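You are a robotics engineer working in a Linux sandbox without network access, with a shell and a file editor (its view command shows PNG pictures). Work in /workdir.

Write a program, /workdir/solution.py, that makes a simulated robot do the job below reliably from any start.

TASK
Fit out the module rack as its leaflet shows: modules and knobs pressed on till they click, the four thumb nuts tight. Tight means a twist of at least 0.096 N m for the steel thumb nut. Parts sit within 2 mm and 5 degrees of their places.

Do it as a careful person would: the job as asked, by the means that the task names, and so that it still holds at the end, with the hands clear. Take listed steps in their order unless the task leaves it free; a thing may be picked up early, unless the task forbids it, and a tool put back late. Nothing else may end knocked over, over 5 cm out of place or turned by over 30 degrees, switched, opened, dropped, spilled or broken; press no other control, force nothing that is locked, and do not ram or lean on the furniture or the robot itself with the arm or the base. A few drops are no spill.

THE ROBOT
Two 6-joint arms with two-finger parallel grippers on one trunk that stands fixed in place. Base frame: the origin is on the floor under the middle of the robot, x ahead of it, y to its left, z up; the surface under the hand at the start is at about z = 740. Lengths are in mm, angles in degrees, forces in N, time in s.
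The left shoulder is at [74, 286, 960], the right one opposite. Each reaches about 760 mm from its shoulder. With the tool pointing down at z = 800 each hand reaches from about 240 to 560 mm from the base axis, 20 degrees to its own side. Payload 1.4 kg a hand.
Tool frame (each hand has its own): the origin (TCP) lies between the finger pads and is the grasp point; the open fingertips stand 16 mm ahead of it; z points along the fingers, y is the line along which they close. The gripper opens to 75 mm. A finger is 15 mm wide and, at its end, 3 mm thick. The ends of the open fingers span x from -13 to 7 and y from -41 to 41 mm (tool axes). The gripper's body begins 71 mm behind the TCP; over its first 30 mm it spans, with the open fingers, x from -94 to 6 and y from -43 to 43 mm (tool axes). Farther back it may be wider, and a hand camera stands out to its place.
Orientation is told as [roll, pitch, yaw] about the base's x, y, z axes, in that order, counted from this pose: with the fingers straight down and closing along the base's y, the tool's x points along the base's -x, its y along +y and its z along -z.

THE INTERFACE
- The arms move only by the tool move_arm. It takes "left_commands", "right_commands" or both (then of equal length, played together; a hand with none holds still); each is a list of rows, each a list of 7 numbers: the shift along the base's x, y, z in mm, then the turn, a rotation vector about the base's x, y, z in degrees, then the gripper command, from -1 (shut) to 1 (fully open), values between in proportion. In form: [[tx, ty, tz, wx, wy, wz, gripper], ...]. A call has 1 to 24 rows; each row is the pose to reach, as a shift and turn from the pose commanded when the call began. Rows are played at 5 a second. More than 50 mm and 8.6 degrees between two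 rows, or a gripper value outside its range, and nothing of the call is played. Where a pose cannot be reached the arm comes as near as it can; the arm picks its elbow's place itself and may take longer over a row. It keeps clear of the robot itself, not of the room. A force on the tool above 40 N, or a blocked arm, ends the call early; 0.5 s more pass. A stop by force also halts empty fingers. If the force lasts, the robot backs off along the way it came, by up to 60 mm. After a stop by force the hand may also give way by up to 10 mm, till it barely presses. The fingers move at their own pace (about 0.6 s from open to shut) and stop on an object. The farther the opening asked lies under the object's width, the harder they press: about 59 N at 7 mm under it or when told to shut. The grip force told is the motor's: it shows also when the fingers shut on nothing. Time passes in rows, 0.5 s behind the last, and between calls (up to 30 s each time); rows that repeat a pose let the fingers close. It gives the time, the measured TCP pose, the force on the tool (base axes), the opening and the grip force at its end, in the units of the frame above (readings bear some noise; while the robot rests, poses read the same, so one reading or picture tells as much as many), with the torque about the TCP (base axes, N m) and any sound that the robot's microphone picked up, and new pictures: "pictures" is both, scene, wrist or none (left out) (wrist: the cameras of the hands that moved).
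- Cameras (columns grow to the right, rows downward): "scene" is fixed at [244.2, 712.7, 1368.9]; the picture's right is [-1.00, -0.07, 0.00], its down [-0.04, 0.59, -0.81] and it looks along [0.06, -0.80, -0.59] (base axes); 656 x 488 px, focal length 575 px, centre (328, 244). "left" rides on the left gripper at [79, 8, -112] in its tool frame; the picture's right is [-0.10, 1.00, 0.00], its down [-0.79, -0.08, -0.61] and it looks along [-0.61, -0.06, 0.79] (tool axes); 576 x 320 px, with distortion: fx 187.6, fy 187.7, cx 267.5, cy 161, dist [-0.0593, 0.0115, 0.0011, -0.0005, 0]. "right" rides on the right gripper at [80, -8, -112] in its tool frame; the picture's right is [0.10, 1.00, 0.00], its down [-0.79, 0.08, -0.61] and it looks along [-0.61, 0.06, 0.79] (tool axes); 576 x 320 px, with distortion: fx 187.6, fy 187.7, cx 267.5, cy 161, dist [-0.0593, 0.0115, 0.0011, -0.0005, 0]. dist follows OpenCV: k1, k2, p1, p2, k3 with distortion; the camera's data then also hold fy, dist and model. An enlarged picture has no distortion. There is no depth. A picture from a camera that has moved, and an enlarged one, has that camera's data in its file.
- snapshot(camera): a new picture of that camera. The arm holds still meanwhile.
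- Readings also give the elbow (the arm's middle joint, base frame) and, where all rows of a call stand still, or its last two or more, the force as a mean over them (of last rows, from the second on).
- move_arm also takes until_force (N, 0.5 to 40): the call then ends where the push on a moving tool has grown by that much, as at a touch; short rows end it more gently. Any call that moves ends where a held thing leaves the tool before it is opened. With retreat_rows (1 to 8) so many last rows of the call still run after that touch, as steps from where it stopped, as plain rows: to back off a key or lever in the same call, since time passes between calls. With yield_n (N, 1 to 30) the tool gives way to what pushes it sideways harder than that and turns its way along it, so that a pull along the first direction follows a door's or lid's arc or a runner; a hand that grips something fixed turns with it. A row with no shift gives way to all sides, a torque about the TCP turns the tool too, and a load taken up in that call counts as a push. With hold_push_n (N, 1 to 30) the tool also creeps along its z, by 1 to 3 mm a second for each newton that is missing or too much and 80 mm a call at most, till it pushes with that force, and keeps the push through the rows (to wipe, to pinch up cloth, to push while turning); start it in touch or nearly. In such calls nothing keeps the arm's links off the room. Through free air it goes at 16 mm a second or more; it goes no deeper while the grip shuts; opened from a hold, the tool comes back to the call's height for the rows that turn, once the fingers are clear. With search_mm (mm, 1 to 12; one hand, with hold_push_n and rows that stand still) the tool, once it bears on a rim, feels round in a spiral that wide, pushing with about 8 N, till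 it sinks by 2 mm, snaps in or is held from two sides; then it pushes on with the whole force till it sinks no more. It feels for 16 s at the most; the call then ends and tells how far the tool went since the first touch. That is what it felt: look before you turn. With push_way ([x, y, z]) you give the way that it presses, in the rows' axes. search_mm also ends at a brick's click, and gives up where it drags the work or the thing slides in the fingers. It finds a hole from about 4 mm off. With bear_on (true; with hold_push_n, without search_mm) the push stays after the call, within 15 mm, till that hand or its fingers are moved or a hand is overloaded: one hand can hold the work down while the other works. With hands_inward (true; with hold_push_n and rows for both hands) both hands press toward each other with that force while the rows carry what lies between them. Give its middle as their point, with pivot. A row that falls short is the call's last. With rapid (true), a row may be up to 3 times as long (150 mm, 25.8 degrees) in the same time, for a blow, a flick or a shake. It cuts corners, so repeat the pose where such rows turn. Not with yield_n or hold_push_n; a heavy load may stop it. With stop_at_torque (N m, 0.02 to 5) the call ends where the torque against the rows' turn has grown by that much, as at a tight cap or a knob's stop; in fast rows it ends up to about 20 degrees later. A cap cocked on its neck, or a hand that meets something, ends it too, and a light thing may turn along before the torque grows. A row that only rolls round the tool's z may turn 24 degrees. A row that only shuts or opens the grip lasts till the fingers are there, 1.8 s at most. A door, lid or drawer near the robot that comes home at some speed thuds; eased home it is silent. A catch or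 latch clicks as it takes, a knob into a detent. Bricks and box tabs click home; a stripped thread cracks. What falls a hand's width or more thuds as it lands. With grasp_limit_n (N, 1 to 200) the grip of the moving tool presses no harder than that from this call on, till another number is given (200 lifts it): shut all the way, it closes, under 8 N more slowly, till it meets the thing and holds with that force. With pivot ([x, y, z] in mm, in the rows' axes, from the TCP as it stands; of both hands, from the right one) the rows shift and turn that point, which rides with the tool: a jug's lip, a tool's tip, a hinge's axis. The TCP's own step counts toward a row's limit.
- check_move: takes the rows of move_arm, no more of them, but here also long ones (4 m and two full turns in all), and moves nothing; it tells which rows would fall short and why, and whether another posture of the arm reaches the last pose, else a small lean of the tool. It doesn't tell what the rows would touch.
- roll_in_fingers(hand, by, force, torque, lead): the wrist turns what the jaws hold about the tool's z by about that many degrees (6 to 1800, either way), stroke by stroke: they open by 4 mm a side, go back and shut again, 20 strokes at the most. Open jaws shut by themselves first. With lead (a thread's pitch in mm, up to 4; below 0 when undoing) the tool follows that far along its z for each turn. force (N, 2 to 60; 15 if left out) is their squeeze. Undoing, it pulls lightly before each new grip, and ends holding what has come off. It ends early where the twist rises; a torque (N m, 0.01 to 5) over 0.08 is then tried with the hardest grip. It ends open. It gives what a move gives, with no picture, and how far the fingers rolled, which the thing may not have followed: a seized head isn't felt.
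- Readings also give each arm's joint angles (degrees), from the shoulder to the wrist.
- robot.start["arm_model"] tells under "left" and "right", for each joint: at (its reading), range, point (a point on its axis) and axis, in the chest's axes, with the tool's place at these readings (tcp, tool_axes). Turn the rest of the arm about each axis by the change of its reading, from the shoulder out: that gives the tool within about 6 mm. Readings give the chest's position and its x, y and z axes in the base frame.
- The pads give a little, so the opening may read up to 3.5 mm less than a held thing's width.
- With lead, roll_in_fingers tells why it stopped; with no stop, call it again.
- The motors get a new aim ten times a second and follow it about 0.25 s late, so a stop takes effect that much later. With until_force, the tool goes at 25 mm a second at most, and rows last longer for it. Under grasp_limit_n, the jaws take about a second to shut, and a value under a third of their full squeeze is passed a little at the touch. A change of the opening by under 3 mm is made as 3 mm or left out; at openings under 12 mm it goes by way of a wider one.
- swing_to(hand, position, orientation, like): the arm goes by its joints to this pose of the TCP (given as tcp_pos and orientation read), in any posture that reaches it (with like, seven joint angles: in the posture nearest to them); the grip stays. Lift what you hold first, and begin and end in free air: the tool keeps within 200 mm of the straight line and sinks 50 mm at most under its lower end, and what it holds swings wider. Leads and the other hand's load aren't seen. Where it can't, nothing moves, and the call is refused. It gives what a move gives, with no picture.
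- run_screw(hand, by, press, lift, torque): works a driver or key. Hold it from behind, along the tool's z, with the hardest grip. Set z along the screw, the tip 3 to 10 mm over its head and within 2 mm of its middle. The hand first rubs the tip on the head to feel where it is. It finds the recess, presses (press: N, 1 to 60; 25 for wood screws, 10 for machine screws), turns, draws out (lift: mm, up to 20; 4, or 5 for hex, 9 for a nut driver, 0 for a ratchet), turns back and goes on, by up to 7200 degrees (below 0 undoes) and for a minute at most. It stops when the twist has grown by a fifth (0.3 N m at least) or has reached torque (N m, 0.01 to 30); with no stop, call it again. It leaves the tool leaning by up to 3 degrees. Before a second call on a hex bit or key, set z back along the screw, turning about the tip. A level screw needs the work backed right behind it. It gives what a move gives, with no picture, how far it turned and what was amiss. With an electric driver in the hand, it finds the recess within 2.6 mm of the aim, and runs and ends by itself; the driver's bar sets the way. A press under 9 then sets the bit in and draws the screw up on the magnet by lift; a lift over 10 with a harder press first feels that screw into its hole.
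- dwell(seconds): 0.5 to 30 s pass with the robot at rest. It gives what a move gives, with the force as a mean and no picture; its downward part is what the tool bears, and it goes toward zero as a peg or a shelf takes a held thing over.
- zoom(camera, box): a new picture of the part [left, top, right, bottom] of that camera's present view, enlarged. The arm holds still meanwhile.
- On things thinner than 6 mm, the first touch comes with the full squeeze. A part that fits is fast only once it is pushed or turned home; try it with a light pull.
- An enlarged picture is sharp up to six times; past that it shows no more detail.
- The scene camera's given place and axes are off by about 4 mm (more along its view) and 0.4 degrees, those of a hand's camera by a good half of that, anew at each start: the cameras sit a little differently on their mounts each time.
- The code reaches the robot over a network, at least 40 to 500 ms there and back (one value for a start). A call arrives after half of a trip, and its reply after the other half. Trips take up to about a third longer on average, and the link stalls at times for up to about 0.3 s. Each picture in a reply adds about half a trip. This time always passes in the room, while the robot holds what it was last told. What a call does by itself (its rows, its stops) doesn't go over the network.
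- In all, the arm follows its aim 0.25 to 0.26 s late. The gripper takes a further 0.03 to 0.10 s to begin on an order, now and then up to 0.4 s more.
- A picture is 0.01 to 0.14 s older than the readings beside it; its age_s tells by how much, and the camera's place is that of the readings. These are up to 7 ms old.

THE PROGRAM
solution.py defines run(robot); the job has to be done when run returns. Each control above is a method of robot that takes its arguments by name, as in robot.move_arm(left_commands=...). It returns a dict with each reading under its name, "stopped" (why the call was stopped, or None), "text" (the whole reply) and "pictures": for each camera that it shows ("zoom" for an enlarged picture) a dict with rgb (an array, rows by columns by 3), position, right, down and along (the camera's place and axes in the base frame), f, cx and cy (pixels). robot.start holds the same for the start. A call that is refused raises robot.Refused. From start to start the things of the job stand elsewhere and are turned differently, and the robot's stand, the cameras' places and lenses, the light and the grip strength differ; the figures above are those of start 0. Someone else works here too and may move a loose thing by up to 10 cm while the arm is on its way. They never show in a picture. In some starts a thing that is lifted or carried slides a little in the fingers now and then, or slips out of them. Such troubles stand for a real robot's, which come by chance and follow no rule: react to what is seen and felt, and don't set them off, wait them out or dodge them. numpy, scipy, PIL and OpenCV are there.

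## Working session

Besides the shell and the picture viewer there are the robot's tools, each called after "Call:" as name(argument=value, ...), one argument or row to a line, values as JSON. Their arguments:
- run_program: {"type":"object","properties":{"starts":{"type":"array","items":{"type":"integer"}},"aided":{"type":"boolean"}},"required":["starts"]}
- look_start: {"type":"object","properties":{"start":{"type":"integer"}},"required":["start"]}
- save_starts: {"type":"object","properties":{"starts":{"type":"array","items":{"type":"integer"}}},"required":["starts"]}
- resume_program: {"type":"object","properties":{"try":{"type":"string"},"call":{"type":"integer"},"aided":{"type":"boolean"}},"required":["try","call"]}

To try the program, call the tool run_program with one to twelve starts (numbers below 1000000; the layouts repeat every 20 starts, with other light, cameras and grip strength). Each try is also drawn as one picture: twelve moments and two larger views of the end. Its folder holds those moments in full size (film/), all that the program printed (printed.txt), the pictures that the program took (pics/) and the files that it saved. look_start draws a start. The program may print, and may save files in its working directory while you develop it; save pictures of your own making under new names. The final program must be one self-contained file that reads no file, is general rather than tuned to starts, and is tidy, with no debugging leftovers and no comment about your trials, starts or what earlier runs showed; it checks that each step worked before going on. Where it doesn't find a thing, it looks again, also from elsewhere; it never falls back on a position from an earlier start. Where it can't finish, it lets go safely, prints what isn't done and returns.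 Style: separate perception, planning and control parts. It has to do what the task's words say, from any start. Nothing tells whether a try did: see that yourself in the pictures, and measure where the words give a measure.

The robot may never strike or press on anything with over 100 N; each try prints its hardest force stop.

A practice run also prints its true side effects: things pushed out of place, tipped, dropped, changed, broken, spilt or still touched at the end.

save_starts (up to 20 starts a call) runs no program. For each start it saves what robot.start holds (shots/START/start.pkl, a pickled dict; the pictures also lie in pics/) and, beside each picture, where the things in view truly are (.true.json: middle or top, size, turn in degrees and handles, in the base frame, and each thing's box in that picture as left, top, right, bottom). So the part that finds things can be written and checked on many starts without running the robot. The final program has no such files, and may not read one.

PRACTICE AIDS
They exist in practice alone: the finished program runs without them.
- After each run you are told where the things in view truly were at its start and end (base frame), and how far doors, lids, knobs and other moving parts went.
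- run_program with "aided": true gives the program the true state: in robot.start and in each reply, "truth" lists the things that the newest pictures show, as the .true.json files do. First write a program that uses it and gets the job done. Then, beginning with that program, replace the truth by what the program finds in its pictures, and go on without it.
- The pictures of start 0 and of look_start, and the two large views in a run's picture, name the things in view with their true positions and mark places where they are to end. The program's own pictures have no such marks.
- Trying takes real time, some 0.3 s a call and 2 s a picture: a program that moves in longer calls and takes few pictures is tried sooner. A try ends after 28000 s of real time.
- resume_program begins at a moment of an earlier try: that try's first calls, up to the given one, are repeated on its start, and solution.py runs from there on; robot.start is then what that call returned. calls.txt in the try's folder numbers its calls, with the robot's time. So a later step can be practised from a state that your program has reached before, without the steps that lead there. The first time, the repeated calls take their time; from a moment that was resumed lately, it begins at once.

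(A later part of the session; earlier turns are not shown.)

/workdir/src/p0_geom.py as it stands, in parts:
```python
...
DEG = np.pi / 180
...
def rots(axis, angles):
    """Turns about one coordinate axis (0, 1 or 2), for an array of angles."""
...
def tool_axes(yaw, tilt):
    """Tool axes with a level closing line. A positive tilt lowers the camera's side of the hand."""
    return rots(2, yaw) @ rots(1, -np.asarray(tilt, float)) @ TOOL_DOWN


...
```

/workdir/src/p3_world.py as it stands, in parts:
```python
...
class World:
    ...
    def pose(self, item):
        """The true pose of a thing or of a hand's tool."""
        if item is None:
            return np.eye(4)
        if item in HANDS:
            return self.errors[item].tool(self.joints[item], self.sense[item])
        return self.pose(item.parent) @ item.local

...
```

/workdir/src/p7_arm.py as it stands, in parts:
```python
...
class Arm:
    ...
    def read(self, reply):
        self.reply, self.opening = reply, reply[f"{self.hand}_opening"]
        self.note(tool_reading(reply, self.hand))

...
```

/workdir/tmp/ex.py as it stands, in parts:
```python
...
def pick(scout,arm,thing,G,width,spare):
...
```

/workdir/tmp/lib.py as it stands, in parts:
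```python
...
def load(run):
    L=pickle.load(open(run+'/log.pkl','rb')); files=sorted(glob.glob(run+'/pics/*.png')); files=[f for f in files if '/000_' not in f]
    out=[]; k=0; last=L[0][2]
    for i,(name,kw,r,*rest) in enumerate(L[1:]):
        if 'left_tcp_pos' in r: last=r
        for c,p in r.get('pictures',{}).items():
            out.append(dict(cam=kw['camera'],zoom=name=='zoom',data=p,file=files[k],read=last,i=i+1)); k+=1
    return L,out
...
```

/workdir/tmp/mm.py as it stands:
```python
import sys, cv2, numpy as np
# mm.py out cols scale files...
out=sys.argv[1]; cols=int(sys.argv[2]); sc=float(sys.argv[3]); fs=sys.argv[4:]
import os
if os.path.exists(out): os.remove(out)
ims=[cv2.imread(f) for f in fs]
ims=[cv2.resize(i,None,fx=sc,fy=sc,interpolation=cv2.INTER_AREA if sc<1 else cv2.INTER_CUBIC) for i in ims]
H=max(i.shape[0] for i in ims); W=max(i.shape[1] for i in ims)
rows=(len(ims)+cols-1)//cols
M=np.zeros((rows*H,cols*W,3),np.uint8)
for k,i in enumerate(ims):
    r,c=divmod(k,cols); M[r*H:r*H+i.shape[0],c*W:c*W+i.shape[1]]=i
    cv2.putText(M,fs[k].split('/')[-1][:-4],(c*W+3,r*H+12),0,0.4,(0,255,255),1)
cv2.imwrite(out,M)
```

```bash
cd /workdir && cat src/p7_arm.py src/p8_scout.py tmp/dev.py tmp/ex.py tmp/e2.py; cat build.sh
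```

```text
# ======================================================================================================
# Control: arms and cameras
# ======================================================================================================

class Setback(Exception):
    """A step did not work out; it may be tried anew."""


def tool_reading(reply, hand):
    turn = Rotation.from_euler("xyz", reply[f"{hand}_orientation"], degrees=True).as_matrix()
    return pose(reply[f"{hand}_tcp_pos"], turn @ TOOL_DOWN)


class Arm:
    """Moves one hand to true poses, making up for the arm's errors and for the friction in its joints."""

    FRICTION = np.array([0.3, 0.7, 0.55, 0.45, 0.45, 0.4]) * DEG     # how far a joint trails its command
    WIDEST = 75.0

    def __init__(self, robot, world, hand):
        self.robot, self.world, self.hand, self.errors = robot, world, hand, world.errors[hand]
        self.white = None
        self.grip = 1.0
        self.read(robot.start)
        self.aim = self.q.copy()            # the joint angles last commanded
        self.slack = np.zeros(6)            # the middle of the range of commands over which each joint sticks

    @property
    def q(self):
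        return self.world.joints[self.hand]

    @property
    def pose(self):
        return self.world.pose(self.hand)

    def read(self, reply):
        self.reply, self.opening = reply, reply[f"{self.hand}_opening"]
        self.note(tool_reading(reply, self.hand))

    def note(self, reading):
        q = joints_for(self.hand, reading)
        if np.isnan(q).any():
            told = np.array(self.reply[f"{self.hand}_joint angles"]) - [0, 0, 0, 90, 0, 90, 0]
            q = told[[0, 1, 3, 4, 5, 6]] * [-SIDE[self.hand], 1, 1, 1, SIDE[self.hand], -SIDE[self.hand]] * DEG
        self.world.arm_moved(self.hand, q)

    def send(self, aims, **options):
        """Plays joint commands as rows. Returns whether all were played."""
        aims = [q for a, b in zip([self.aim, *aims], aims) for q in joint_steps(self.hand, [a, b], 1.35) or [b]]
        for first in range(0, len(aims), 24):
            origin, batch = forward(self.hand, self.aim), aims[first:first + 24]
            twists = [twist_to(origin, forward(self.hand, q)) for q in batch]
            rows = [[float(v) for v in (*twist[:3], *twist[3:] / DEG, self.grip)] for twist in twists]
            self.read(self.robot.move_arm(**{f"{self.hand}_commands": rows}, **options))
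            if self.reply["stopped"] or any("reach" in key for key in self.reply):
                self.aim, self.slack = self.q.copy(), np.zeros(6)
                return False
            self.aim = batch[-1]
        return True

    def leads(self, path, share=1.0):
        """The commands that make the joints follow a path of readings in spite of their friction."""
        lead, reached, aims = self.aim - self.q, self.q, []
        for q in path:
            moves = np.abs(q - reached) > 0.03 * DEG
            needed = self.slack + self.FRICTION * np.sign(q - reached)
            lead = np.where(moves, lead + share * (needed - lead), lead)
            reached = np.where(moves, q, reached)
            aims.append(reached + lead)
        return aims

    def follow(self, path, share=1.0):
        """Goes through free air along a path of readings, and learns from how the joints trail."""
        if len(path) == 0:
            return
        before = self.q
        aims = self.leads(path, share)
        if not self.send(aims + aims[-1:]):
            raise Setback(f"the {self.hand} arm was stopped on its way")
        trail, step = self.aim - self.q, self.q - (path[-2] if len(path) > 3 else before)
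        moved = (np.abs(self.q - before) > 0.08 * DEG) & (np.abs(step) > 0.08 * DEG)
        self.slack = np.clip(np.where(moved, trail - self.FRICTION * np.sign(step), self.slack),
                             trail - self.FRICTION, trail + self.FRICTION)

    def joints_at(self, T):
        q = self.errors.joints(T, np.clip((self.errors.joints(T) - self.q) / (0.1 * DEG) + self.world.sense[self.hand], -1, 1))
        if joint_room(q) < -2 * DEG:
            raise Setback(f"the {self.hand} arm does not reach that pose")
        return q

    def points(self):
        """Points on the hand and on what it holds."""
        held = [carry(thing.local, thing.shape.skin) for thing in self.world.parts if thing.parent == self.hand]
        return np.vstack([hand_points(self.world.mount(self.hand), max(self.opening, self.width())), *held])

    def width(self):
        return (self.grip + 1) / 2 * self.WIDEST

    def travel(self, goal):
        """Goes to these readings over everything in the way."""
        self.follow(plan_way(self.errors, terrain_of(self.world), self.q, goal, self.points()))

    def park(self):
        goal = PARKED * [SIDE[self.hand], 1, 1, 1, 1, 1]
        if np.abs(goal - self.q).max() > 5 * DEG:
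            self.travel(goal)

    def line_to(self, T, pace=10.0):
        """Readings along the straight line to a true pose, pace mm a row."""
        start = self.pose
        twist = twist_to(start, T)
        count = int(np.ceil(max(np.linalg.norm(twist[:3]) / pace, np.linalg.norm(twist[3:]) / (3 * DEG), 1)))
        return [self.joints_at(nudged(start, twist * k / count)) for k in range(1, count + 1)]

    def miss(self, T):
        """How far the tool is from a pose, a degree counting as a mm."""
        twist = twist_to(self.pose, T)
        return np.linalg.norm(np.r_[twist[:3], twist[3:] / DEG])

    def settle(self, T, within=0.6, tries=6):
        for _ in range(tries):
            if self.miss(T) < within:
                break
            self.follow(self.line_to(T), share=0.85)

    def open_to(self, width):
        self.grip = float(np.clip(2 * width / self.WIDEST - 1, -1, 1))

    def snapshot(self):
        data = self.robot.snapshot(camera=self.hand)["pictures"][self.hand]
        if self.white is None:
            self.white = white_of(data["rgb"])
        return self.take_in(data)

    def zoom(self, towards, times):
        """An enlarged picture round a direction, given as tangents of angles from the camera's axis."""
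        lens = self.robot.start["pictures"][self.hand]
        size = np.array(lens["rgb"].shape[1::-1])
        half = size / (2 * times)
        middle = np.clip([lens["cx"], lens["cy"]] + lens["f"] * towards * (1 - 0.05 * min(towards @ towards, 2)),
                         half, size - half)
        box = [int(v) for v in (*middle - half, *middle + half)]
        return self.take_in(self.robot.zoom(camera=self.hand, box=box)["pictures"]["zoom"])

    def take_in(self, data):
        self.note(camera_pose(data) @ inverse(self.world.mounts[self.hand]))
        picture = Picture(data, self.white)
        picture.T, picture.hand = self.world.camera(self.hand), (hand_shape(self.opening), self.pose)
        return picture


# ======================================================================================================
# Control: looking for things
# ======================================================================================================

class Scout:
    """Leads the hands' cameras to where they find the things, and keeps the estimates fresh."""

    LOCK_ON = [(370, 90, -15, 12), (400, 170, -40, 15), (330, 20, -35, 18), (420, 120, 15, 15)]     # x, y, yaw, tilt

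    def __init__(self, world, arms):
        self.world, self.arms = world, arms
        self.rng = np.random.default_rng(0)
        self.album = []                 # the pictures of the present search

    def use(self, hand):
        """Clears the bench of the other arm."""
        for other, arm in self.arms.items():
            if other != hand:
                arm.park()
        return self.arms[hand]

    def observe(self, arm, picture):
        return self.world.observe(picture, arm.hand, arm.opening)

    def look(self, arm, point, times):
        """Takes in an enlarged picture round a point; returns it, and how well the things in it matched."""
        local = carry(inverse(self.world.camera(arm.hand)), point)
        picture = arm.zoom(local[:2] / local[2], times)
        return picture, self.observe(arm, picture)

    def look_at(self, arm, thing, times):
        return self.look(arm, carry(self.world.pose(thing), thing.shape.middle), times)[1].get(thing, 0.0)

    def viewpoints(self, hand, centre, low, high, count=2500):
        return Viewpoints(self.world, terrain_of(self.world), hand, centre + low, centre + high, count, self.rng)

    def lock_on(self, arm):
        """Finds the rack in a wide picture, which ties this arm's readings to the room."""
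        world, side = self.world, SIDE[arm.hand]
        arm.open_to(LOOKING_WIDTH)
        for x, y, yaw, tilt in self.LOCK_ON:
            arm.travel(arm.errors.joints(pose((x, y * side, 1010), tool_axes(yaw * side * DEG, tilt * DEG))))
            wide = arm.snapshot()
            fit = find_rack(world, wide)
            if fit and fit.score > 0.57:
                break
        else:
            raise Setback("the rack is not to be seen")
        if not world.rack.found:
            level = pose((*fit.T[:2, 3], BOARD_Z), rots(2, np.arctan2(fit.T[1, 0], fit.T[0, 0])))
            world.put(world.rack, level, spread((60, 60, 0.1), (0.05, 0.05, 10)))
        world.seen_at(arm.hand, world.rack, inverse(wide.T) @ fit.T, 4 * fit.covariance + spread(1, 0.3))
        self.observe(arm, wide)
        if not world.board.found:
            guess = world.pose(world.rack) @ pose((-60, 0, 0))
            level = best_guesses(world.board.shape, [guess], world.solids(), [wide], 40, 1)[0]
            world.put(world.board, level, spread((5, 5, 0.1), (0.05, 0.05, 1)))
        self.album.append(self.look(arm, world.pose(world.rack)[:3, 3] - 30 * EX, 2)[0])

    def calibrate(self, arm, count):
        """Looks at the rack from those postures in which the arm's errors are least known."""
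        world, centre = self.world, self.world.pose(self.world.rack)[:3, 3]
        views = self.viewpoints(arm.hand, centre, [-260, -300, 190], [120, 300, 330])
        poses = views.poses[views.worth(centre[None] + 70 * EZ, CLOSE_WINDOW)[:, 0] > 0.35][:150]
        joints = arm.errors.rough_joints(poses)
        for _ in range(count):
            rates = [lever(centre - T[:3, 3]) @ arm.errors.rate(q, 0.0) for q, T in zip(joints, poses)]
            shared = np.zeros((6, len(world.P)))
            doubts = []
            for rate in rates:
                shared[:, world.arm_slot[arm.hand]] = rate
                relative = (shared - world.rate(world.rack)) * np.repeat([1, 150], 3)[:, None]
                doubts.append(np.trace(relative @ world.P @ relative.T))
            arm.travel(arm.joints_at(poses[np.argmax(doubts)]))
            self.observe(arm, arm.snapshot())
            self.album.append(self.look(arm, centre + 30 * EZ, 2)[0])


# ---- development harness ----
import pickle, time, traceback
np.set_printoptions(precision=1, suppress=True, linewidth=200)
D6 = np.array([1, 1, 1, 57.3, 57.3, 57.3])
SPY = []
def log(*a):
    with open('trace.txt', 'a') as f: print('[%d]' % (len(SPY[0].log) - 1), *[('%.2f' % x if isinstance(x, (float, np.floating)) else x) for x in a], file=f)
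class Spy:
    def __init__(s, robot):
        s._r = robot; s.start = robot.start; s.Refused = robot.Refused; s.log = [('start', {}, s.strip(robot.start), None)]; SPY[:] = [s]
    def strip(s, r):
        d = {k: v for k, v in r.items() if k != 'pictures'}
        d['pictures'] = {c: {k: v for k, v in p.items() if k != 'rgb'} for c, p in r.get('pictures', {}).items()}
        return d
    def __getattr__(s, name):
        def call(**kw):
            r = getattr(s._r, name)(**kw); s.log.append((name, kw, s.strip(r), {}))
            return r
        return call
    def save(s): pickle.dump(s.log, open('log.pkl', 'wb'))
def extras(r):
    usual = ('tcp_pos','orientation','contact_force','moment','opening','grip_force','joint angles','elbow','chest','clock','text','truth','pictures','allow a turn','mean force')
    return {k: v for k, v in r.items() if v is not None and not any(u in k for u in usual)}
def status(arm):
    r = arm.reply; h = arm.hand
    return f"F{np.array(r[h+'_contact_force'])} M{np.array(r[h+'_moment'])} op {r[h+'_opening']} {extras(r) or ''}"
def overlay(world, p, name):
    solids = world.solids() + [p.hand]; E = Edges(p, solids, range(len(solids))).search(3)
    im = np.ascontiguousarray(np.clip(p.image[:, :, ::-1] * 1.3, 0, 255).astype(np.uint8)); miss, w, _ = E.compare([T for _, T in solids], 1.0)
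    for px, ww in zip(E.pixels, w): cv2.circle(im, tuple(int(v) for v in np.round(px * 16)), 14, (0, 255, 0) if ww > .4 else (255, 0, 255), -1, cv2.LINE_AA, 4)
    cv2.imwrite(name, im, [cv2.IMWRITE_JPEG_QUALITY, 88])
_observe = World.observe
def observe_logged(self, picture, hand, opening):
    before = self.camera(hand); sc = _observe(self, picture, hand, opening)
    log('  see', hand[0], 'f%.0f' % picture.f, 'cam', twist_to(before, picture.T) * D6, ' '.join(''.join(w[0] for w in str(t).split()) + '%.2f' % v for t, v in sc.items()))
    overlay(self, picture, 'o%04d.jpg' % (len(SPY[0].log) - 1))
    return sc
World.observe = observe_logged
def truth_place(robot, world, name, k=0):
    ts=[t for t in robot.start['truth'] if t['name']==name]
    return np.array(ts[k]['centre'])
def setup(robot, hands=HANDS):
    spy=Spy(robot)
    world=World({h:inverse(tool_reading(robot.start,h))@camera_pose(robot.start['pictures'][h]) for h in HANDS})
    arms={h:Arm(spy,world,h) for h in HANDS}; scout=Scout(world,arms)
    for h in hands:
        arm=scout.use(h); scout.lock_on(arm); scout.calibrate(arm,3)
        if h==hands[0]: world.anchor(world.board)
    return spy,world,arms,scout
def close_find(scout, arm, things, place, span):
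    world=scout.world
    V=scout.viewpoints(arm.hand,place,[-200,-200,170],[200,200,260]); w=V.worth(place[None]+[0,0,45],CLOSE_WINDOW)[:,0]
    arm.travel(arm.joints_at(V.poses[np.argmax(w)]))
    pics=[scout.look(arm,place,2)[0]]
    if things[0].kind!='module': pics=[scout.look(arm,place,4)[0]]
    v=Verdict(world,things,place,pics,span); log('verdict',v.thing,v.score,v.lead,v.fit.T[:3,3])
    world.put(v.thing,v.fit.T,v.fit.covariance+spread((1.5,1.5,0),(0,0,.5)))
    return v.thing

def go(arm,T,pace=10,tries=0,within=.6):
    arm.follow(arm.line_to(T,pace)); e=[arm.miss(T)]
    for _ in range(tries):
        if e[-1]<within: break
        arm.follow(arm.line_to(T),share=.5); e.append(arm.miss(T))
    log('go',np.array(e),twist_to(T,arm.pose)*D6)
def hold(arm,n=3,**o):
    arm.send([arm.aim]*n,**o); log('hold',status(arm))
def resync(arm,T):
    q=arm.joints_at(T); R=forward(arm.hand,q)
    r=arm.robot.swing_to(hand=arm.hand,position=[float(v) for v in R[:3,3]],orientation=[float(v) for v in Rotation.from_matrix(R[:3,:3]@TOOL_DOWN.T).as_euler('xyz',degrees=True)],like=arm.reply[arm.hand+'_joint angles'])
    arm.read(r); arm.aim=q; arm.slack=np.zeros(6); log('swing',twist_to(T,arm.pose)*D6,status(arm))
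def raw(arm,rows,**o):
    t=arm.reply['clock']; arm.read(arm.robot.move_arm(**{arm.hand+'_commands':[[float(v) for v in r]+[arm.grip] for r in rows]},**o)); log('raw %.1fs'%(arm.reply['clock']-t),o,status(arm))
def pick(scout,arm,thing,G,width,spare):
    world=scout.world; goal=lambda: world.pose(thing)@G; z=2 if thing.kind=='module' else 4
    arm.open_to(width+spare); arm.travel(arm.joints_at(shifted(goal(),60*EZ)))
    scout.look_at(arm,thing,2)
    go(arm,shifted(goal(),22*EZ)); scout.look_at(arm,thing,z)
    go(arm,goal(),pace=6,tries=4,within=2); scout.look_at(arm,thing,z)
    arm.open_to(0); hold(arm,5)
    world.hand_over(thing,arm.hand); world.loosen(thing,spread((.7,1.5,.15),1,thing.local[:3,:3]@thing.shape.middle))
    go(arm,shifted(arm.pose,40*EZ)); scout.look_at(arm,thing,z); log('inhand',twist_to(inverse(G),thing.local)*D6)
def bring(scout,arm,thing,target,height,z):
    world=scout.world; goal=lambda h: shifted(target(),h*EZ)@inverse(thing.local)
    arm.travel(arm.joints_at(goal(height+25)))
    world.loosen(thing,spread(.15,.3)); scout.look_at(arm,thing,2)
    go(arm,goal(height+10),pace=6); scout.look_at(arm,thing,z)
    go(arm,goal(height)); scout.look_at(arm,thing,z)
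    return goal
STILL=[[0]*6]

STIFF=np.array([80,80,80,10,10,10])*1000.
def press(arm,T,point,F,rows=3):
    q=arm.errors.joints(T); Jp=lever(point-T[:3,3])@jacobian(arm.hand,q); goal=q+arm.slack+Jp[:3].T@(-F*EZ)/STIFF
    arm.send(list(np.linspace(arm.aim,goal,rows+1)[1:])+[goal])
def peck(arm,goal,off,up,down,rel):
    top=shifted(goal(up),(*off,0)); arm.follow(arm.line_to(top,4)); a=rel()
    slack=arm.slack.copy(); arm.follow(arm.line_to(shifted(goal(-down),(*off,0)),2.5)); arm.slack=slack
    return a,rel()

def run(robot):
    rec=[]
    try:
        spy,world,arms,scout=setup(robot,('left',)); arm=arms['left']; rng=np.random.default_rng(0)
        m=world.modules['blue']; close_find(scout,arm,[m],truth_place(robot,world,'blue module')*[1,1,0]+750*EZ,35)
        pick(scout,arm,m,pose((HANDLE_X,0,66+6),tool_axes(0,22*DEG)),26,14)
        seat=lambda: world.pose(world.rack)@pose((0,SLOT_Y['blue'],SEAT_Z))
        goal=bring(scout,arm,m,seat,58,2); rel=lambda: twist_to(seat(),world.pose(m))*D6
        for h in (46,30,14,6): go(arm,goal(h),pace=5)
        for f in (6,10,14,17,20,23,26,30):
            press(arm,goal(0),seat()[:3,3]+50*EZ,f); log('REL',f,rel(),status(arm))
            if 'heard' in arm.reply: break
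        press(arm,goal(0),seat()[:3,3],0); log('REL',rel(),status(arm))
        arm.open_to(40); hold(arm); world.put(m,pose((0,SLOT_Y['blue'],SEAT_Z)),spread(.5,.3),world.rack)
        go(arm,shifted(arm.pose,50*EZ)); scout.look_at(arm,m,2); log('REL',rel())
        k=close_find(scout,arm,[t for t in world.knobs if t.colour=='blue'],truth_place(robot,world,'large blue knob'),20)
        G=inverse(world.pose(k))@pose(world.pose(k)[:3,3]+18*EZ,tool_axes(-30*DEG,22*DEG))
        pick(scout,arm,k,G,21,14)
        R0=world.pose(k)[:3,:3]; spin=rots(2,np.arctan2(R0[1,0],R0[0,0]))
        seatk=lambda: world.pose(m)@pose((SHAFT_X['large'],0,SHAFT_TOP),spin)
        goal=bring(scout,arm,k,seatk,8,4); relk=lambda: twist_to(seatk(),world.pose(k))*D6
        for i in range(50):
            off=rng.uniform(-1.3,1.3,2); a,b=peck(arm,goal,off,7,6,relk); rec.append(('knob',off,a,b))
            if i>40 and b[2]<-3: break
        for f in (3,6,9,12,15,18,22,26,30):
            press(arm,goal(-11),seatk()[:3,3],f); log('REL',f,relk(),status(arm))
            if 'heard' in arm.reply: break
        press(arm,goal(-11),seatk()[:3,3],0); log('REL',relk(),status(arm))
        arm.open_to(36); hold(arm); world.hand_over(k,m); world.loosen(k,spread(1,1))
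        go(arm,shifted(arm.pose,40*EZ)); scout.look_at(arm,k,4); log('REL',relk())
        ts=[np.array(t['centre']) for t in robot.start['truth'] if 'nut' in t['name']]; place=min(ts,key=lambda c:np.linalg.norm(c-[260,-30,750]))
        n=close_find(scout,arm,world.nuts[:1],place,20)
        G=inverse(world.pose(n))@pose(world.pose(n)[:3,3]+18.5*EZ,tool_axes(-40*DEG,0)); pick(scout,arm,n,G,18.3,14)
        R0=world.pose(n)[:3,:3]; spin=rots(2,np.arctan2(R0[1,0],R0[0,0]))
        seatn=lambda: world.pose(world.rack)@pose((HOLE_X,SLOT_Y['blue'],STUD_TOP),spin)
        goal=bring(scout,arm,n,seatn,8,4); reln=lambda: twist_to(seatn(),world.pose(n))*D6
        for i in range(40):
            off=rng.uniform(-1.3,1.3,2)*(i<30); a,b=peck(arm,goal,off,7,6,reln); rec.append(('nut',off,a,b))
            if a[2]<1 or i>30 and np.linalg.norm(b[:2])<.6: break
        log('REL',a,b,status(arm)); scout.look_at(arm,n,5)
        for i in range(3):
            t=arm.reply['clock']; r=spy.roll_in_fingers(hand='left',by=720,force=15,torque=0.15,lead=0.8); arm.read(r); log('roll',r['clock']-t,reln(),status(arm))
            arm.zoom(np.array([0,-.1]),5)
    except Exception: log(traceback.format_exc())
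    finally: SPY[0].save(); pickle.dump(rec,open('rec.pkl','wb'))
#!/bin/bash
# build.sh [dev files...] : concatenates the parts (and dev files) into solution.py
cd /workdir; cat src/p[0-9]*.py "$@" > solution.py; python3 -c "import solution" && wc -l solution.py
```

```bash
cd /workdir && export OPENBLAS_NUM_THREADS=1 && cat tmp/last.py && python3 tmp/last.py 016_start1 -1 | cut -c1-900; ls runs/016_start1 | head -60; cat runs/016_start1/trace.txt | head -40
```

```text
exec(open('/workdir/tmp/lib.py').read())
L=pickle.load(open(sys.argv[1]+'/log.pkl','rb'))
for i in sys.argv[2:]:
    n,kw,r,_=L[int(i)]; print(n,{k:(v if 'commands' not in k else (len(v),np.round(v[-1],1))) for k,v in kw.items()})
    print('\n'.join(l for l in r['text'].split('\n') if not any(w in l for w in('chest','elbow','grip_force','allow a turn'))))
calls.txt
film
film.png
log.pkl
o0003.jpg
o0004.jpg
o0006.jpg
o0007.jpg
o0010.jpg
o0011.jpg
o0013.jpg
o0014.jpg
o0016.jpg
o0018.jpg
o0020.jpg
o0024.jpg
o0027.jpg
o0029.jpg
o0031.jpg
o0033.jpg
o0047.jpg
o0049.jpg
o0050.jpg
o0052.jpg
o0054.jpg
pics
printed.txt
rec.pkl
solution.py
trace.txt
[3]   see l f188 cam [-1.8 -1.2  1.1  0.2  0.1 -0.1] r0.69
[4]   see l f348 cam [-0.7 -2.   0.6  0.5 -0.   0.3] r0.72 b0.45
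[6]   see l f188 cam [-3.  -1.6 -1.3 -0.7  0.  -0.4] r0.56 b0.72
[7]   see l f347 cam [ 0.7 -0.1  0.4  0.   0.2  0. ] r0.67 b0.68
[10]   see l f188 cam [ 0.9 -1.2 -0.1 -0.4 -0.4  0.2] r0.75 b0.65
[11]   see l f346 cam [ 0.7 -0.6  0.9  0.1  0.1 -0.1] r0.74 b0.57
[13]   see l f188 cam [-1.2 -1.3 -1.4  0.  -0.1  0.1] r0.69 b0.51
[14]   see l f344 cam [-0.3 -0.9 -0.1  0.1 -0.  -0. ] r0.75 b0.40
[16]   see l f352 cam [ 0.5  0.2 -0.1 -0.2  0.2  0.3] r0.83 b0.85
[16] verdict blue module 0.79 0.52 [471.6 191.9 749.7]
[18]   see l f349 cam [ 0.2  0.5 -0.4  0.3 -0.1  0.1] r0.85 b0.67 bm0.80
[19] go [13.1] [ 3.1  0.  12.6 -0.9 -1.5 -0.2]
[20]   see l f350 cam [ 0.4  0.3  0.   0.1 -0.   0.1] r0.85 b0.68 bm0.81
[23] go [2.7 2.1 1.5] [-0.3  1.3 -0.6  0.1  0.1  0.1]
[24]   see l f354 cam [-0.  -0.6 -0.   0.   0.  -0.1] r0.87 b0.50 bm0.76
[25] hold F[-0.7  0.6  0.6] M[-0.  -0.1 -0. ] op 25.5 
[26] go [11.3] [ -2.5   2.1 -10.7   0.3   1.3   0.1]
[27]   see l f354 cam [ 0.   0.3 -0.3  0.   0.1 -0. ] r0.87 b0.70 bm0.78
[27] inhand [-0.9 -0.3 -0.3  0.2 -0.1 -0.2]
[29]   see l f354 cam [-0.5 -0.1 -0.4  0.   0.1 -0.1] r0.75 b0.66 bm0.78
[30] go [2.5] [-0.9  2.2 -0.7 -0.1  0.3  0.1]
[31]   see l f354 cam [-0.3  0.3  0.1 -0.   0.  -0. ] r0.70 b0.75 bm0.79
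[32] go [1.6] [-0.1  0.1 -1.3  0.7  0.5  0.2]
[33]   see l f354 cam [ 0.4  0.5 -0.   0.  -0.   0.1] r0.68 b0.72 bm0.79
[34] go [1.] [ 0.2 -0.7 -0.6 -0.3  0.  -0.3]
[35] go [2.1] [-0.6 -0.5  1.9 -0.2 -0.5  0. ]
[36] go [10.2] [  0.5   0.1 -10.2  -0.    0.9  -0.1]
[37] go [3.7] [-0.2 -0.2 -3.6  0.3  0.3  0.4]
[38] REL 6 [-1.1  0.2  0.9  0.5  0.3 -0. ] F[ 4.7 -4.7  5. ] M[0.  0.1 0. ] op 25.5 
[39] REL 10 [-1.4  0.9 -0.2  0.4  0.1 -0.1] F[ 1.9 -1.9  7.3] M[0. 0. 0.] op 25.5 
[40] REL 14 [-1.9  0.8 -1.   0.4  0.1 -0.2] F[ 3.5 -3.1 11.7] M[ 0.1  0.1 -0. ] op 25.5 
[41] REL 17 [-2.8  1.6 -1.7  0.5  0.2 -0.3] F[-3.4  1.7 11.8] M[-0.  0.  0.] op 25.5 
[42] REL 20 [-2.8  2.2 -2.   0.6  0.3 -0.2] F[-0.1  0.  15.1] M[ 0.   0.1 -0. ] op 25.5 
[43] REL 23 [-3.2  2.1 -3.   0.6  0.4 -0.3] F[ 2.3 -1.5 19.8] M[0.1 0.2 0. ] op 25.5 {'heard': 'snap'}
[44] REL [-0.7  0.2 -0.   0.3 -0.2 -0.3] F[-5.5  3.1 -5.7] M[-0.2 -0.4  0. ] op 25.5 
[45] hold F[-3.3  3.  -2.7] M[-0.1 -0.1  0. ] op 40.3 
[46] go [10.3] [ 2.  -1.4  9.9 -0.5 -0.8 -0.2]
[47]   see l f350 cam [ 0.2  0.2  0.1  0.  -0.  -0.1] r0.63 b0.69 bm0.80
[47] REL [ 0.1  0.1  0.7 -0.   0.1 -0.1]
[49]   see l f349 cam [-0.5  0.3  0.6  0.1  0.1 -0. ] b0.86Traceback (most recent call last):
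  File "/workdir/tmp/last.py", line 2, in <module>
    L=pickle.load(open(sys.argv[1]+'/log.pkl','rb'))
                  ~~~~^^^^^^^^^^^^^^^^^^^^^^^^^^^^^
FileNotFoundError: [Errno 2] No such file or directory: '016_start1/log.pkl'
```

```bash
cd /workdir && export OPENBLAS_NUM_THREADS=1 && python3 tmp/last.py runs/016_start1 -3 -1 | cut -c1-900
```

```text
move_arm {'left_commands': (5, array([ -8.6,  -5.8, -42. ,  -1.8,   1.7,  -0.1,  -0.1]))}
clock: 96.3
left_tcp_pos: [275.3, 200.7, 790.3]
left_orientation: [-3.3, -21.6, -29.5]
left_contact_force: [0.2, 0.2, 3.6]
left_moment: [0.08, 0.07, -0.02]
left_opening: 35.5
left_joint angles: [21.8, 2.3, 0.0, 151.7, 5.0, 83.9, -7.2]
right_tcp_pos: [209.5, -357.4, 1055.9]
right_orientation: [-0.6, -15.7, -20.1]
right_contact_force: [0.1, 0.7, 0.5]
right_moment: [0.03, -0.01, -0.06]
right_opening: 75.1
right_joint angles: [-20.4, -25.6, 0.0, 105.8, 84.1, 90.5, -0.3]
move_arm {'left_commands': (5, array([  4.2,   3.4, -21. ,  -0.2,  -1.2,  -0.6,  -0.1]))}
clock: 97.8
left_tcp_pos: [275.2, 200.7, 790.3]
left_orientation: [-3.3, -21.5, -29.5]
left_contact_force: [0.0, 0.1, 2.1]
left_moment: [0.1, 0.05, -0.02]
left_opening: 35.5
left_joint angles: [21.8, 2.3, 0.0, 151.8, 5.0, 83.9, -7.1]
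left hand out of reach, approached as far as the arm can: row 1 (row 1: the arm would meet the robot's body; short by 7.0 mm and 0.0 degrees)
right_tcp_pos: [209.5, -357.4, 1055.9]
right_orientation: [-0.6, -15.7, -20.1]
right_contact_force: [0.3, -0.2, 0.5]
right_moment: [-0.02, -0.01, -0.04]
right_opening: 75.1
right_joint angles: [-20.4, -25.6, 0.0, 105.8, 84.1, 90.5, -0.3]
```

View /workdir/runs/016_start1/film.png

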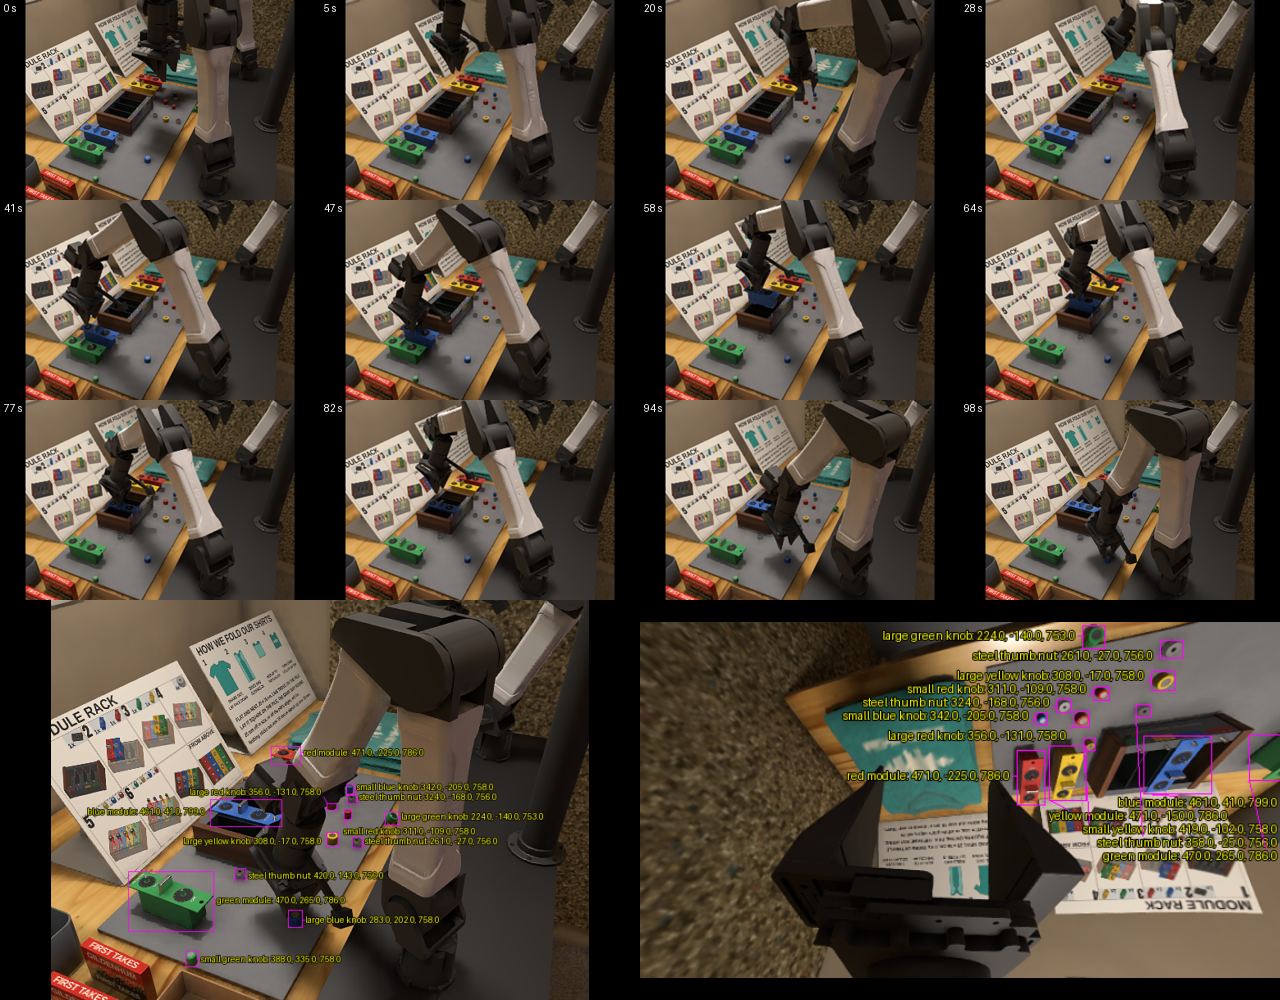

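```bash
cd /workdir && python3 - <<'E'
s=open('tmp/e2.py').read()
s=s.replace("tool_axes(-30*DEG,22*DEG))\n        pick(scout,arm,k","tool_axes(-85*DEG,20*DEG))\n        pick(scout,arm,k")
s=s.replace("R0=world.pose(k)[:3,:3]; spin=rots(2,np.arctan2(R0[1,0],R0[0,0]))","R0=world.pose(k)[:3,:3]; spin=rots(2,np.arctan2(R0[1,0],R0[0,0])+55*DEG)")
open('tmp/e2.py','w').write(s)
E
./build.sh tmp/dev.py tmp/ex.py tmp/e2.py
```

```text
1582 solution.py
```

Call:
run_program(
  starts=[1],
  aided=true,
)

```text
start 1: the program ran to its end; ended at 482 s after 232 calls; force stops 0; side effects: rack nut is still touched; picture: runs/017_start1/film.png
truly, at the start (base frame, mm): red module middle [471.0, -225.0, 786.0], turned -90.0 degrees; large red knob middle [356.0, -131.0, 758.0], turned 89.0 degrees; small red knob middle [311.0, -109.0, 758.0], turned 4.0 degrees; steel thumb nut middle [261.0, -27.0, 756.0], turned 92.0 degrees; blue module middle [471.0, 190.0, 786.0], turned -90.0 degrees; large blue knob middle [283.0, 202.0, 758.0], turned -172.0 degrees; small blue knob middle [342.0, -205.0, 758.0], turned 13.0 degrees; steel thumb nut middle [420.0, 143.0, 756.0], turned -105.0 degrees; yellow module middle [471.0, -150.0, 786.0], turned -90.0 degrees; large yellow knob middle [308.0, -17.0, 758.0], turned 152.0 degrees; small yellow knob middle [419.0, -102.0, 758.0], turned -37.0 degrees; steel thumb nut middle [358.0, -25.0, 756.0], turned -121.0 degrees; green module middle [471.0, 265.0, 786.0], turned -90.0 degrees; large green knob middle [224.0, -140.0, 753.0], turned -50.0 degrees; small green knob middle [388.0, 335.0, 758.0], turned 6.0 degrees; steel thumb nut middle [324.0, -168.0, 756.0], turned -155.0 degrees
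truly, at the end (base frame, mm): red module middle [471.0, -225.0, 786.0], turned -90.0 degrees; large red knob middle [356.0, -131.0, 758.0], turned 89.0 degrees; small red knob middle [311.0, -109.0, 758.0], turned 4.0 degrees; steel thumb nut middle [401.0, 41.0, 827.0], turned -6.0 degrees; blue module middle [461.0, 41.0, 799.0], turned -90.0 degrees; large blue knob middle [435.0, 41.0, 826.0], turned -115.0 degrees; small blue knob middle [342.0, -205.0, 758.0], turned 13.0 degrees; steel thumb nut middle [420.0, 143.0, 756.0], turned -105.0 degrees; yellow module middle [471.0, -150.0, 786.0], turned -90.0 degrees; large yellow knob middle [308.0, -17.0, 758.0], turned 152.0 degrees; small yellow knob middle [419.0, -102.0, 758.0], turned -37.0 degrees; steel thumb nut middle [358.0, -25.0, 756.0], turned -121.0 degrees; green module middle [470.0, 265.0, 786.0], turned -92.0 degrees; large green knob middle [224.0, -140.0, 753.0], turned -49.0 degrees; small green knob middle [388.0, 335.0, 758.0], turned 6.0 degrees; steel thumb nut middle [324.0, -168.0, 756.0], turned -155.0 degrees
```

```bash
cd /workdir && export OPENBLAS_NUM_THREADS=1 && grep -v -e '  see' -e '\] go' runs/017_start1/trace.txt | tail -n 32 | cut -c1-330; python3 - <<'E'
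import pickle,numpy as np
np.set_printoptions(precision=1,suppress=True,linewidth=200)
rec=pickle.load(open('runs/017_start1/rec.pkl','rb'))
import cv2
ims=[]
for kind in('knob','nut'):
    R=[r for r in rec if r[0]==kind]
    print(kind,len(R))
    im=np.full((500,1000,3),255,np.uint8)
    for k in range(-3,4):
        for ox in (250,750):
            cv2.line(im,(ox+k*70,0),(ox+k*70,500),(220,220,220)); 
        cv2.line(im,(0,250+k*70),(1000,250+k*70),(220,220,220))
    for _,off,a,b in R:
        c=(0,160,0) if b[2]<-2 else (0,0,220)
        cv2.putText(im,'%.1f'%b[2],(int(250+70*b[0])-10,int(250-70*b[1])+4),0,.35,c,1)
        cv2.putText(im,'%.1f'%b[2],(int(750+70*off[0])-10,int(250-70*off[1])+4),0,.35,c,1)
    ims.append(im)
    print('lateral err at bottom', np.mean([b[:2]-off for _,off,a,b in R],0),np.std([b[:2]-off for _,off,a,b in R],0),'top z',np.round([a[2] for _,off,a,b in R],0))
cv2.imwrite('tmp/pk.png',np.vstack(ims))
E
```

```text
[16] verdict blue module 0.78 0.44 [473.8 192.4 749.7]
[23] hold F[-2.1  0.3  1.3] M[-0.  0.  0.] op 25.5 
[25] inhand [-1.4  0.1 -0.9 -0.2  0.1 -0.4]
[36] REL 6 [-1.5 -0.5  1.1  0.2  0.4 -0.1] F[-3.3  1.9  4.8] M[-0.  0.  0.] op 25.5 
[37] REL 10 [-1.8  0.4 -0.3  0.3  0.4 -0.2] F[ 2.9 -2.7  9.7] M[0.1 0.1 0. ] op 25.5 
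[38] REL 14 [-1.9  0.7 -0.8  0.3  0.5 -0.3] F[-0.8  0.4 11.6] M[ 0.1  0.1 -0.1] op 25.5 
[39] REL 17 [-2.   1.7 -1.4  0.4  0.4 -0.2] F[ 1.6 -1.3 15.4] M[ 0.1  0.1 -0. ] op 25.5 
[40] REL 20 [-2.6  2.  -2.6  0.5  0.6 -0.2] F[-0.3 -0.1 16.9] M[-0.2 -0.  -0.1] op 25.5 {'heard': 'snap'}
[41] REL [-0.9  0.4 -0.3  0.2  0.2 -0.2] F[-5.9  4.2 -1.7] M[-0.2 -0.3 -0. ] op 25.5 
[42] hold F[-2.   0.9 -0.3] M[0. 0. 0.] op 40.3 
[44] REL [ 0.1  0.   0.7 -0.1  0.1 -0.2]
[47] verdict blue large knob 0.69 0.14 [284.5 202.3 750. ]
[55] hold F[ 0.3  0.2 -0.8] M[ 0.1 -0.1  0. ] op 20.7 
[57] inhand [-0.5  0.1 -1.  -0.1 -1.1  0.1]
[160] REL 3 [-0.4  0.6 -9.3 -0.5  0.   0.3] F[ 0.5 -0.2  2.9] M[-0.   0.1 -0. ] op 20.7 
[161] REL 6 [ -0.5   0.8 -11.1  -0.3   0.    0.3] F[-0.8  1.7  4.1] M[-0.   0.1 -0. ] op 20.7 
[162] REL 9 [ -0.8   0.9 -11.6  -0.2   0.1   0.3] F[-1.1 -1.2  7.5] M[-0.  0.  0.] op 20.7 
[163] REL 12 [ -1.1   1.1 -12.4  -0.1   0.1   0.3] F[-1.4  0.9 10.4] M[-0. -0.  0.] op 20.7 
[164] REL 15 [ -0.5   2.2 -13.6   0.1   0.    0.4] F[-1.5 -0.2 12.5] M[-0.1 -0.1  0. ] op 20.7 {'heard': 'snap'}
[165] REL [  0.1   0.9 -12.   -0.2  -0.1   0.4] F[ 1.  -0.8  0.1] M[-0.1 -0.2  0. ] op 20.7 
[166] hold F[-1.6  1.   0.3] M[ 0. -0.  0.] op 35.9 
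[168] REL [  0.1  -0.  -11.7  -0.5  -0.6   0.3]
[171] verdict thumb nut 0.73 0.06 [266.6 -26.6 750. ]
[179] hold F[-2.4  4.7  0.8] M[ 0.  -0.1  0. ] op 17.4 
[181] inhand [ 0.9 -0.1 -0.8  0.4 -0.  -0.2]
[225] REL [-1.1  0.2 -0.5  0.1  0.2  0.1] [ 0.2  0.2 -1.1  0.1 -0.  -0.4] F[-4.3  2.8  0.3] M[-0.  -0.1  0.1] op 17.4 
[227] roll 31.20 [   2.1    1.5  -10.     5.2    1.5 -121.1] F[ 2.6 -0.8  0.4] M[ 0.  0. -0.] op 18.1 {'stopped': 'the arm has no room for the strokes', 'fingers rolled': 103.0, 'strokes': 5}
[229] roll 24.40 [   2.6    1.5   -9.3    6.1    2.  -121.3] F[ 3.  -1.5  1.1] M[-0.   0.1 -0. ] op 18.1 {'stopped': 'the arm has no room for the strokes', 'fingers rolled': 3.0, 'strokes': 3}
[231] roll 25.80 [   4.5    2.6   -9.2    7.4    2.4 -121.6] F[ 2.1 -0.6  0.1] M[-0.1  0.   0. ] op 18.5 {'stopped': 'the arm has no room for the strokes', 'fingers rolled': 3.0, 'strokes': 3}
knob 48
lateral err at bottom [ 0.3 -0.2] [1.  1.4] top z [ 6.  7.  8.  7.  7.  6. 10.  4.  9.  7.  7.  7.  4.  8.  8.  9.  5.  6.  7.  7.  8.  6.  7.  6.  7.  8.  6.  7.  6.  8.  6. 14.  6.  8.  8.  8.  5. 18.  7. 10.  4.  8.  5.  6.  8.  7.  6. 10.]
nut 19
lateral err at bottom [-0.1  0.1] [1.3 1.2] top z [ 6. 11.  6.  7.  3.  6.  9.  8.  7.  6.  6.  4.  5.  7.  7.  7.  7.  8. -1.]
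```

View /workdir/tmp/pk.png

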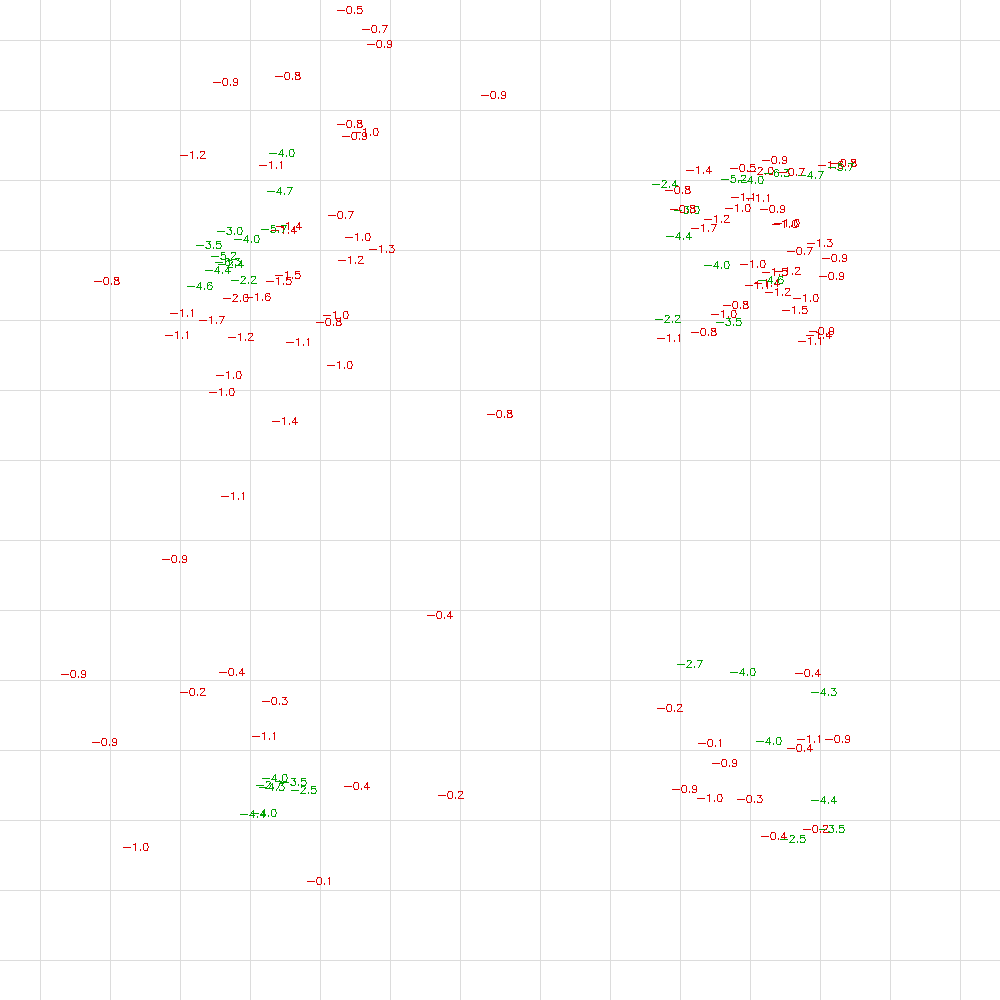

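```bash
cd /workdir && export OPENBLAS_NUM_THREADS=1 && python3 tmp/last.py runs/017_start1 227 | cut -c1-600; ls runs/017_start1/pics | tail -8; cat runs/017_start1/printed.txt | tail -5; python3 tmp/mm.py tmp/m.png 2 1 $(ls runs/017_start1/pics/*.png | tail -4)
```

```text
roll_in_fingers {'hand': 'left', 'by': 720, 'force': 15, 'torque': 0.15, 'lead': 0.8}
clock: 430.7
left_tcp_pos: [398.3, 42.0, 830.5]
left_orientation: [0.9, 0.7, -160.1]
left_contact_force: [2.6, -0.8, 0.4]
left_moment: [0.02, 0.04, -0.02]
left_opening: 18.1
left_joint angles: [42.7, 34.7, 0.0, 94.1, 50.1, 90.2, -117.4]
right_tcp_pos: [207.7, -357.3, 1055.7]
right_orientation: [-0.5, -15.8, -19.8]
right_contact_force: [0.2, 0.0, 0.7]
right_moment: [-0.01, -0.01, -0.01]
right_opening: 75.1
right_joint angles: [-20.6, -26.0, 0.0, 106.0, 84.1, 90.3, -0.8]
fingers rolled: 103.0
strokes: 5
stopped: the arm has no room for the strokes
265_zoom.json
265_zoom.png
268_zoom.json
268_zoom.png
271_zoom.json
271_zoom.png
274_zoom.json
274_zoom.png
```

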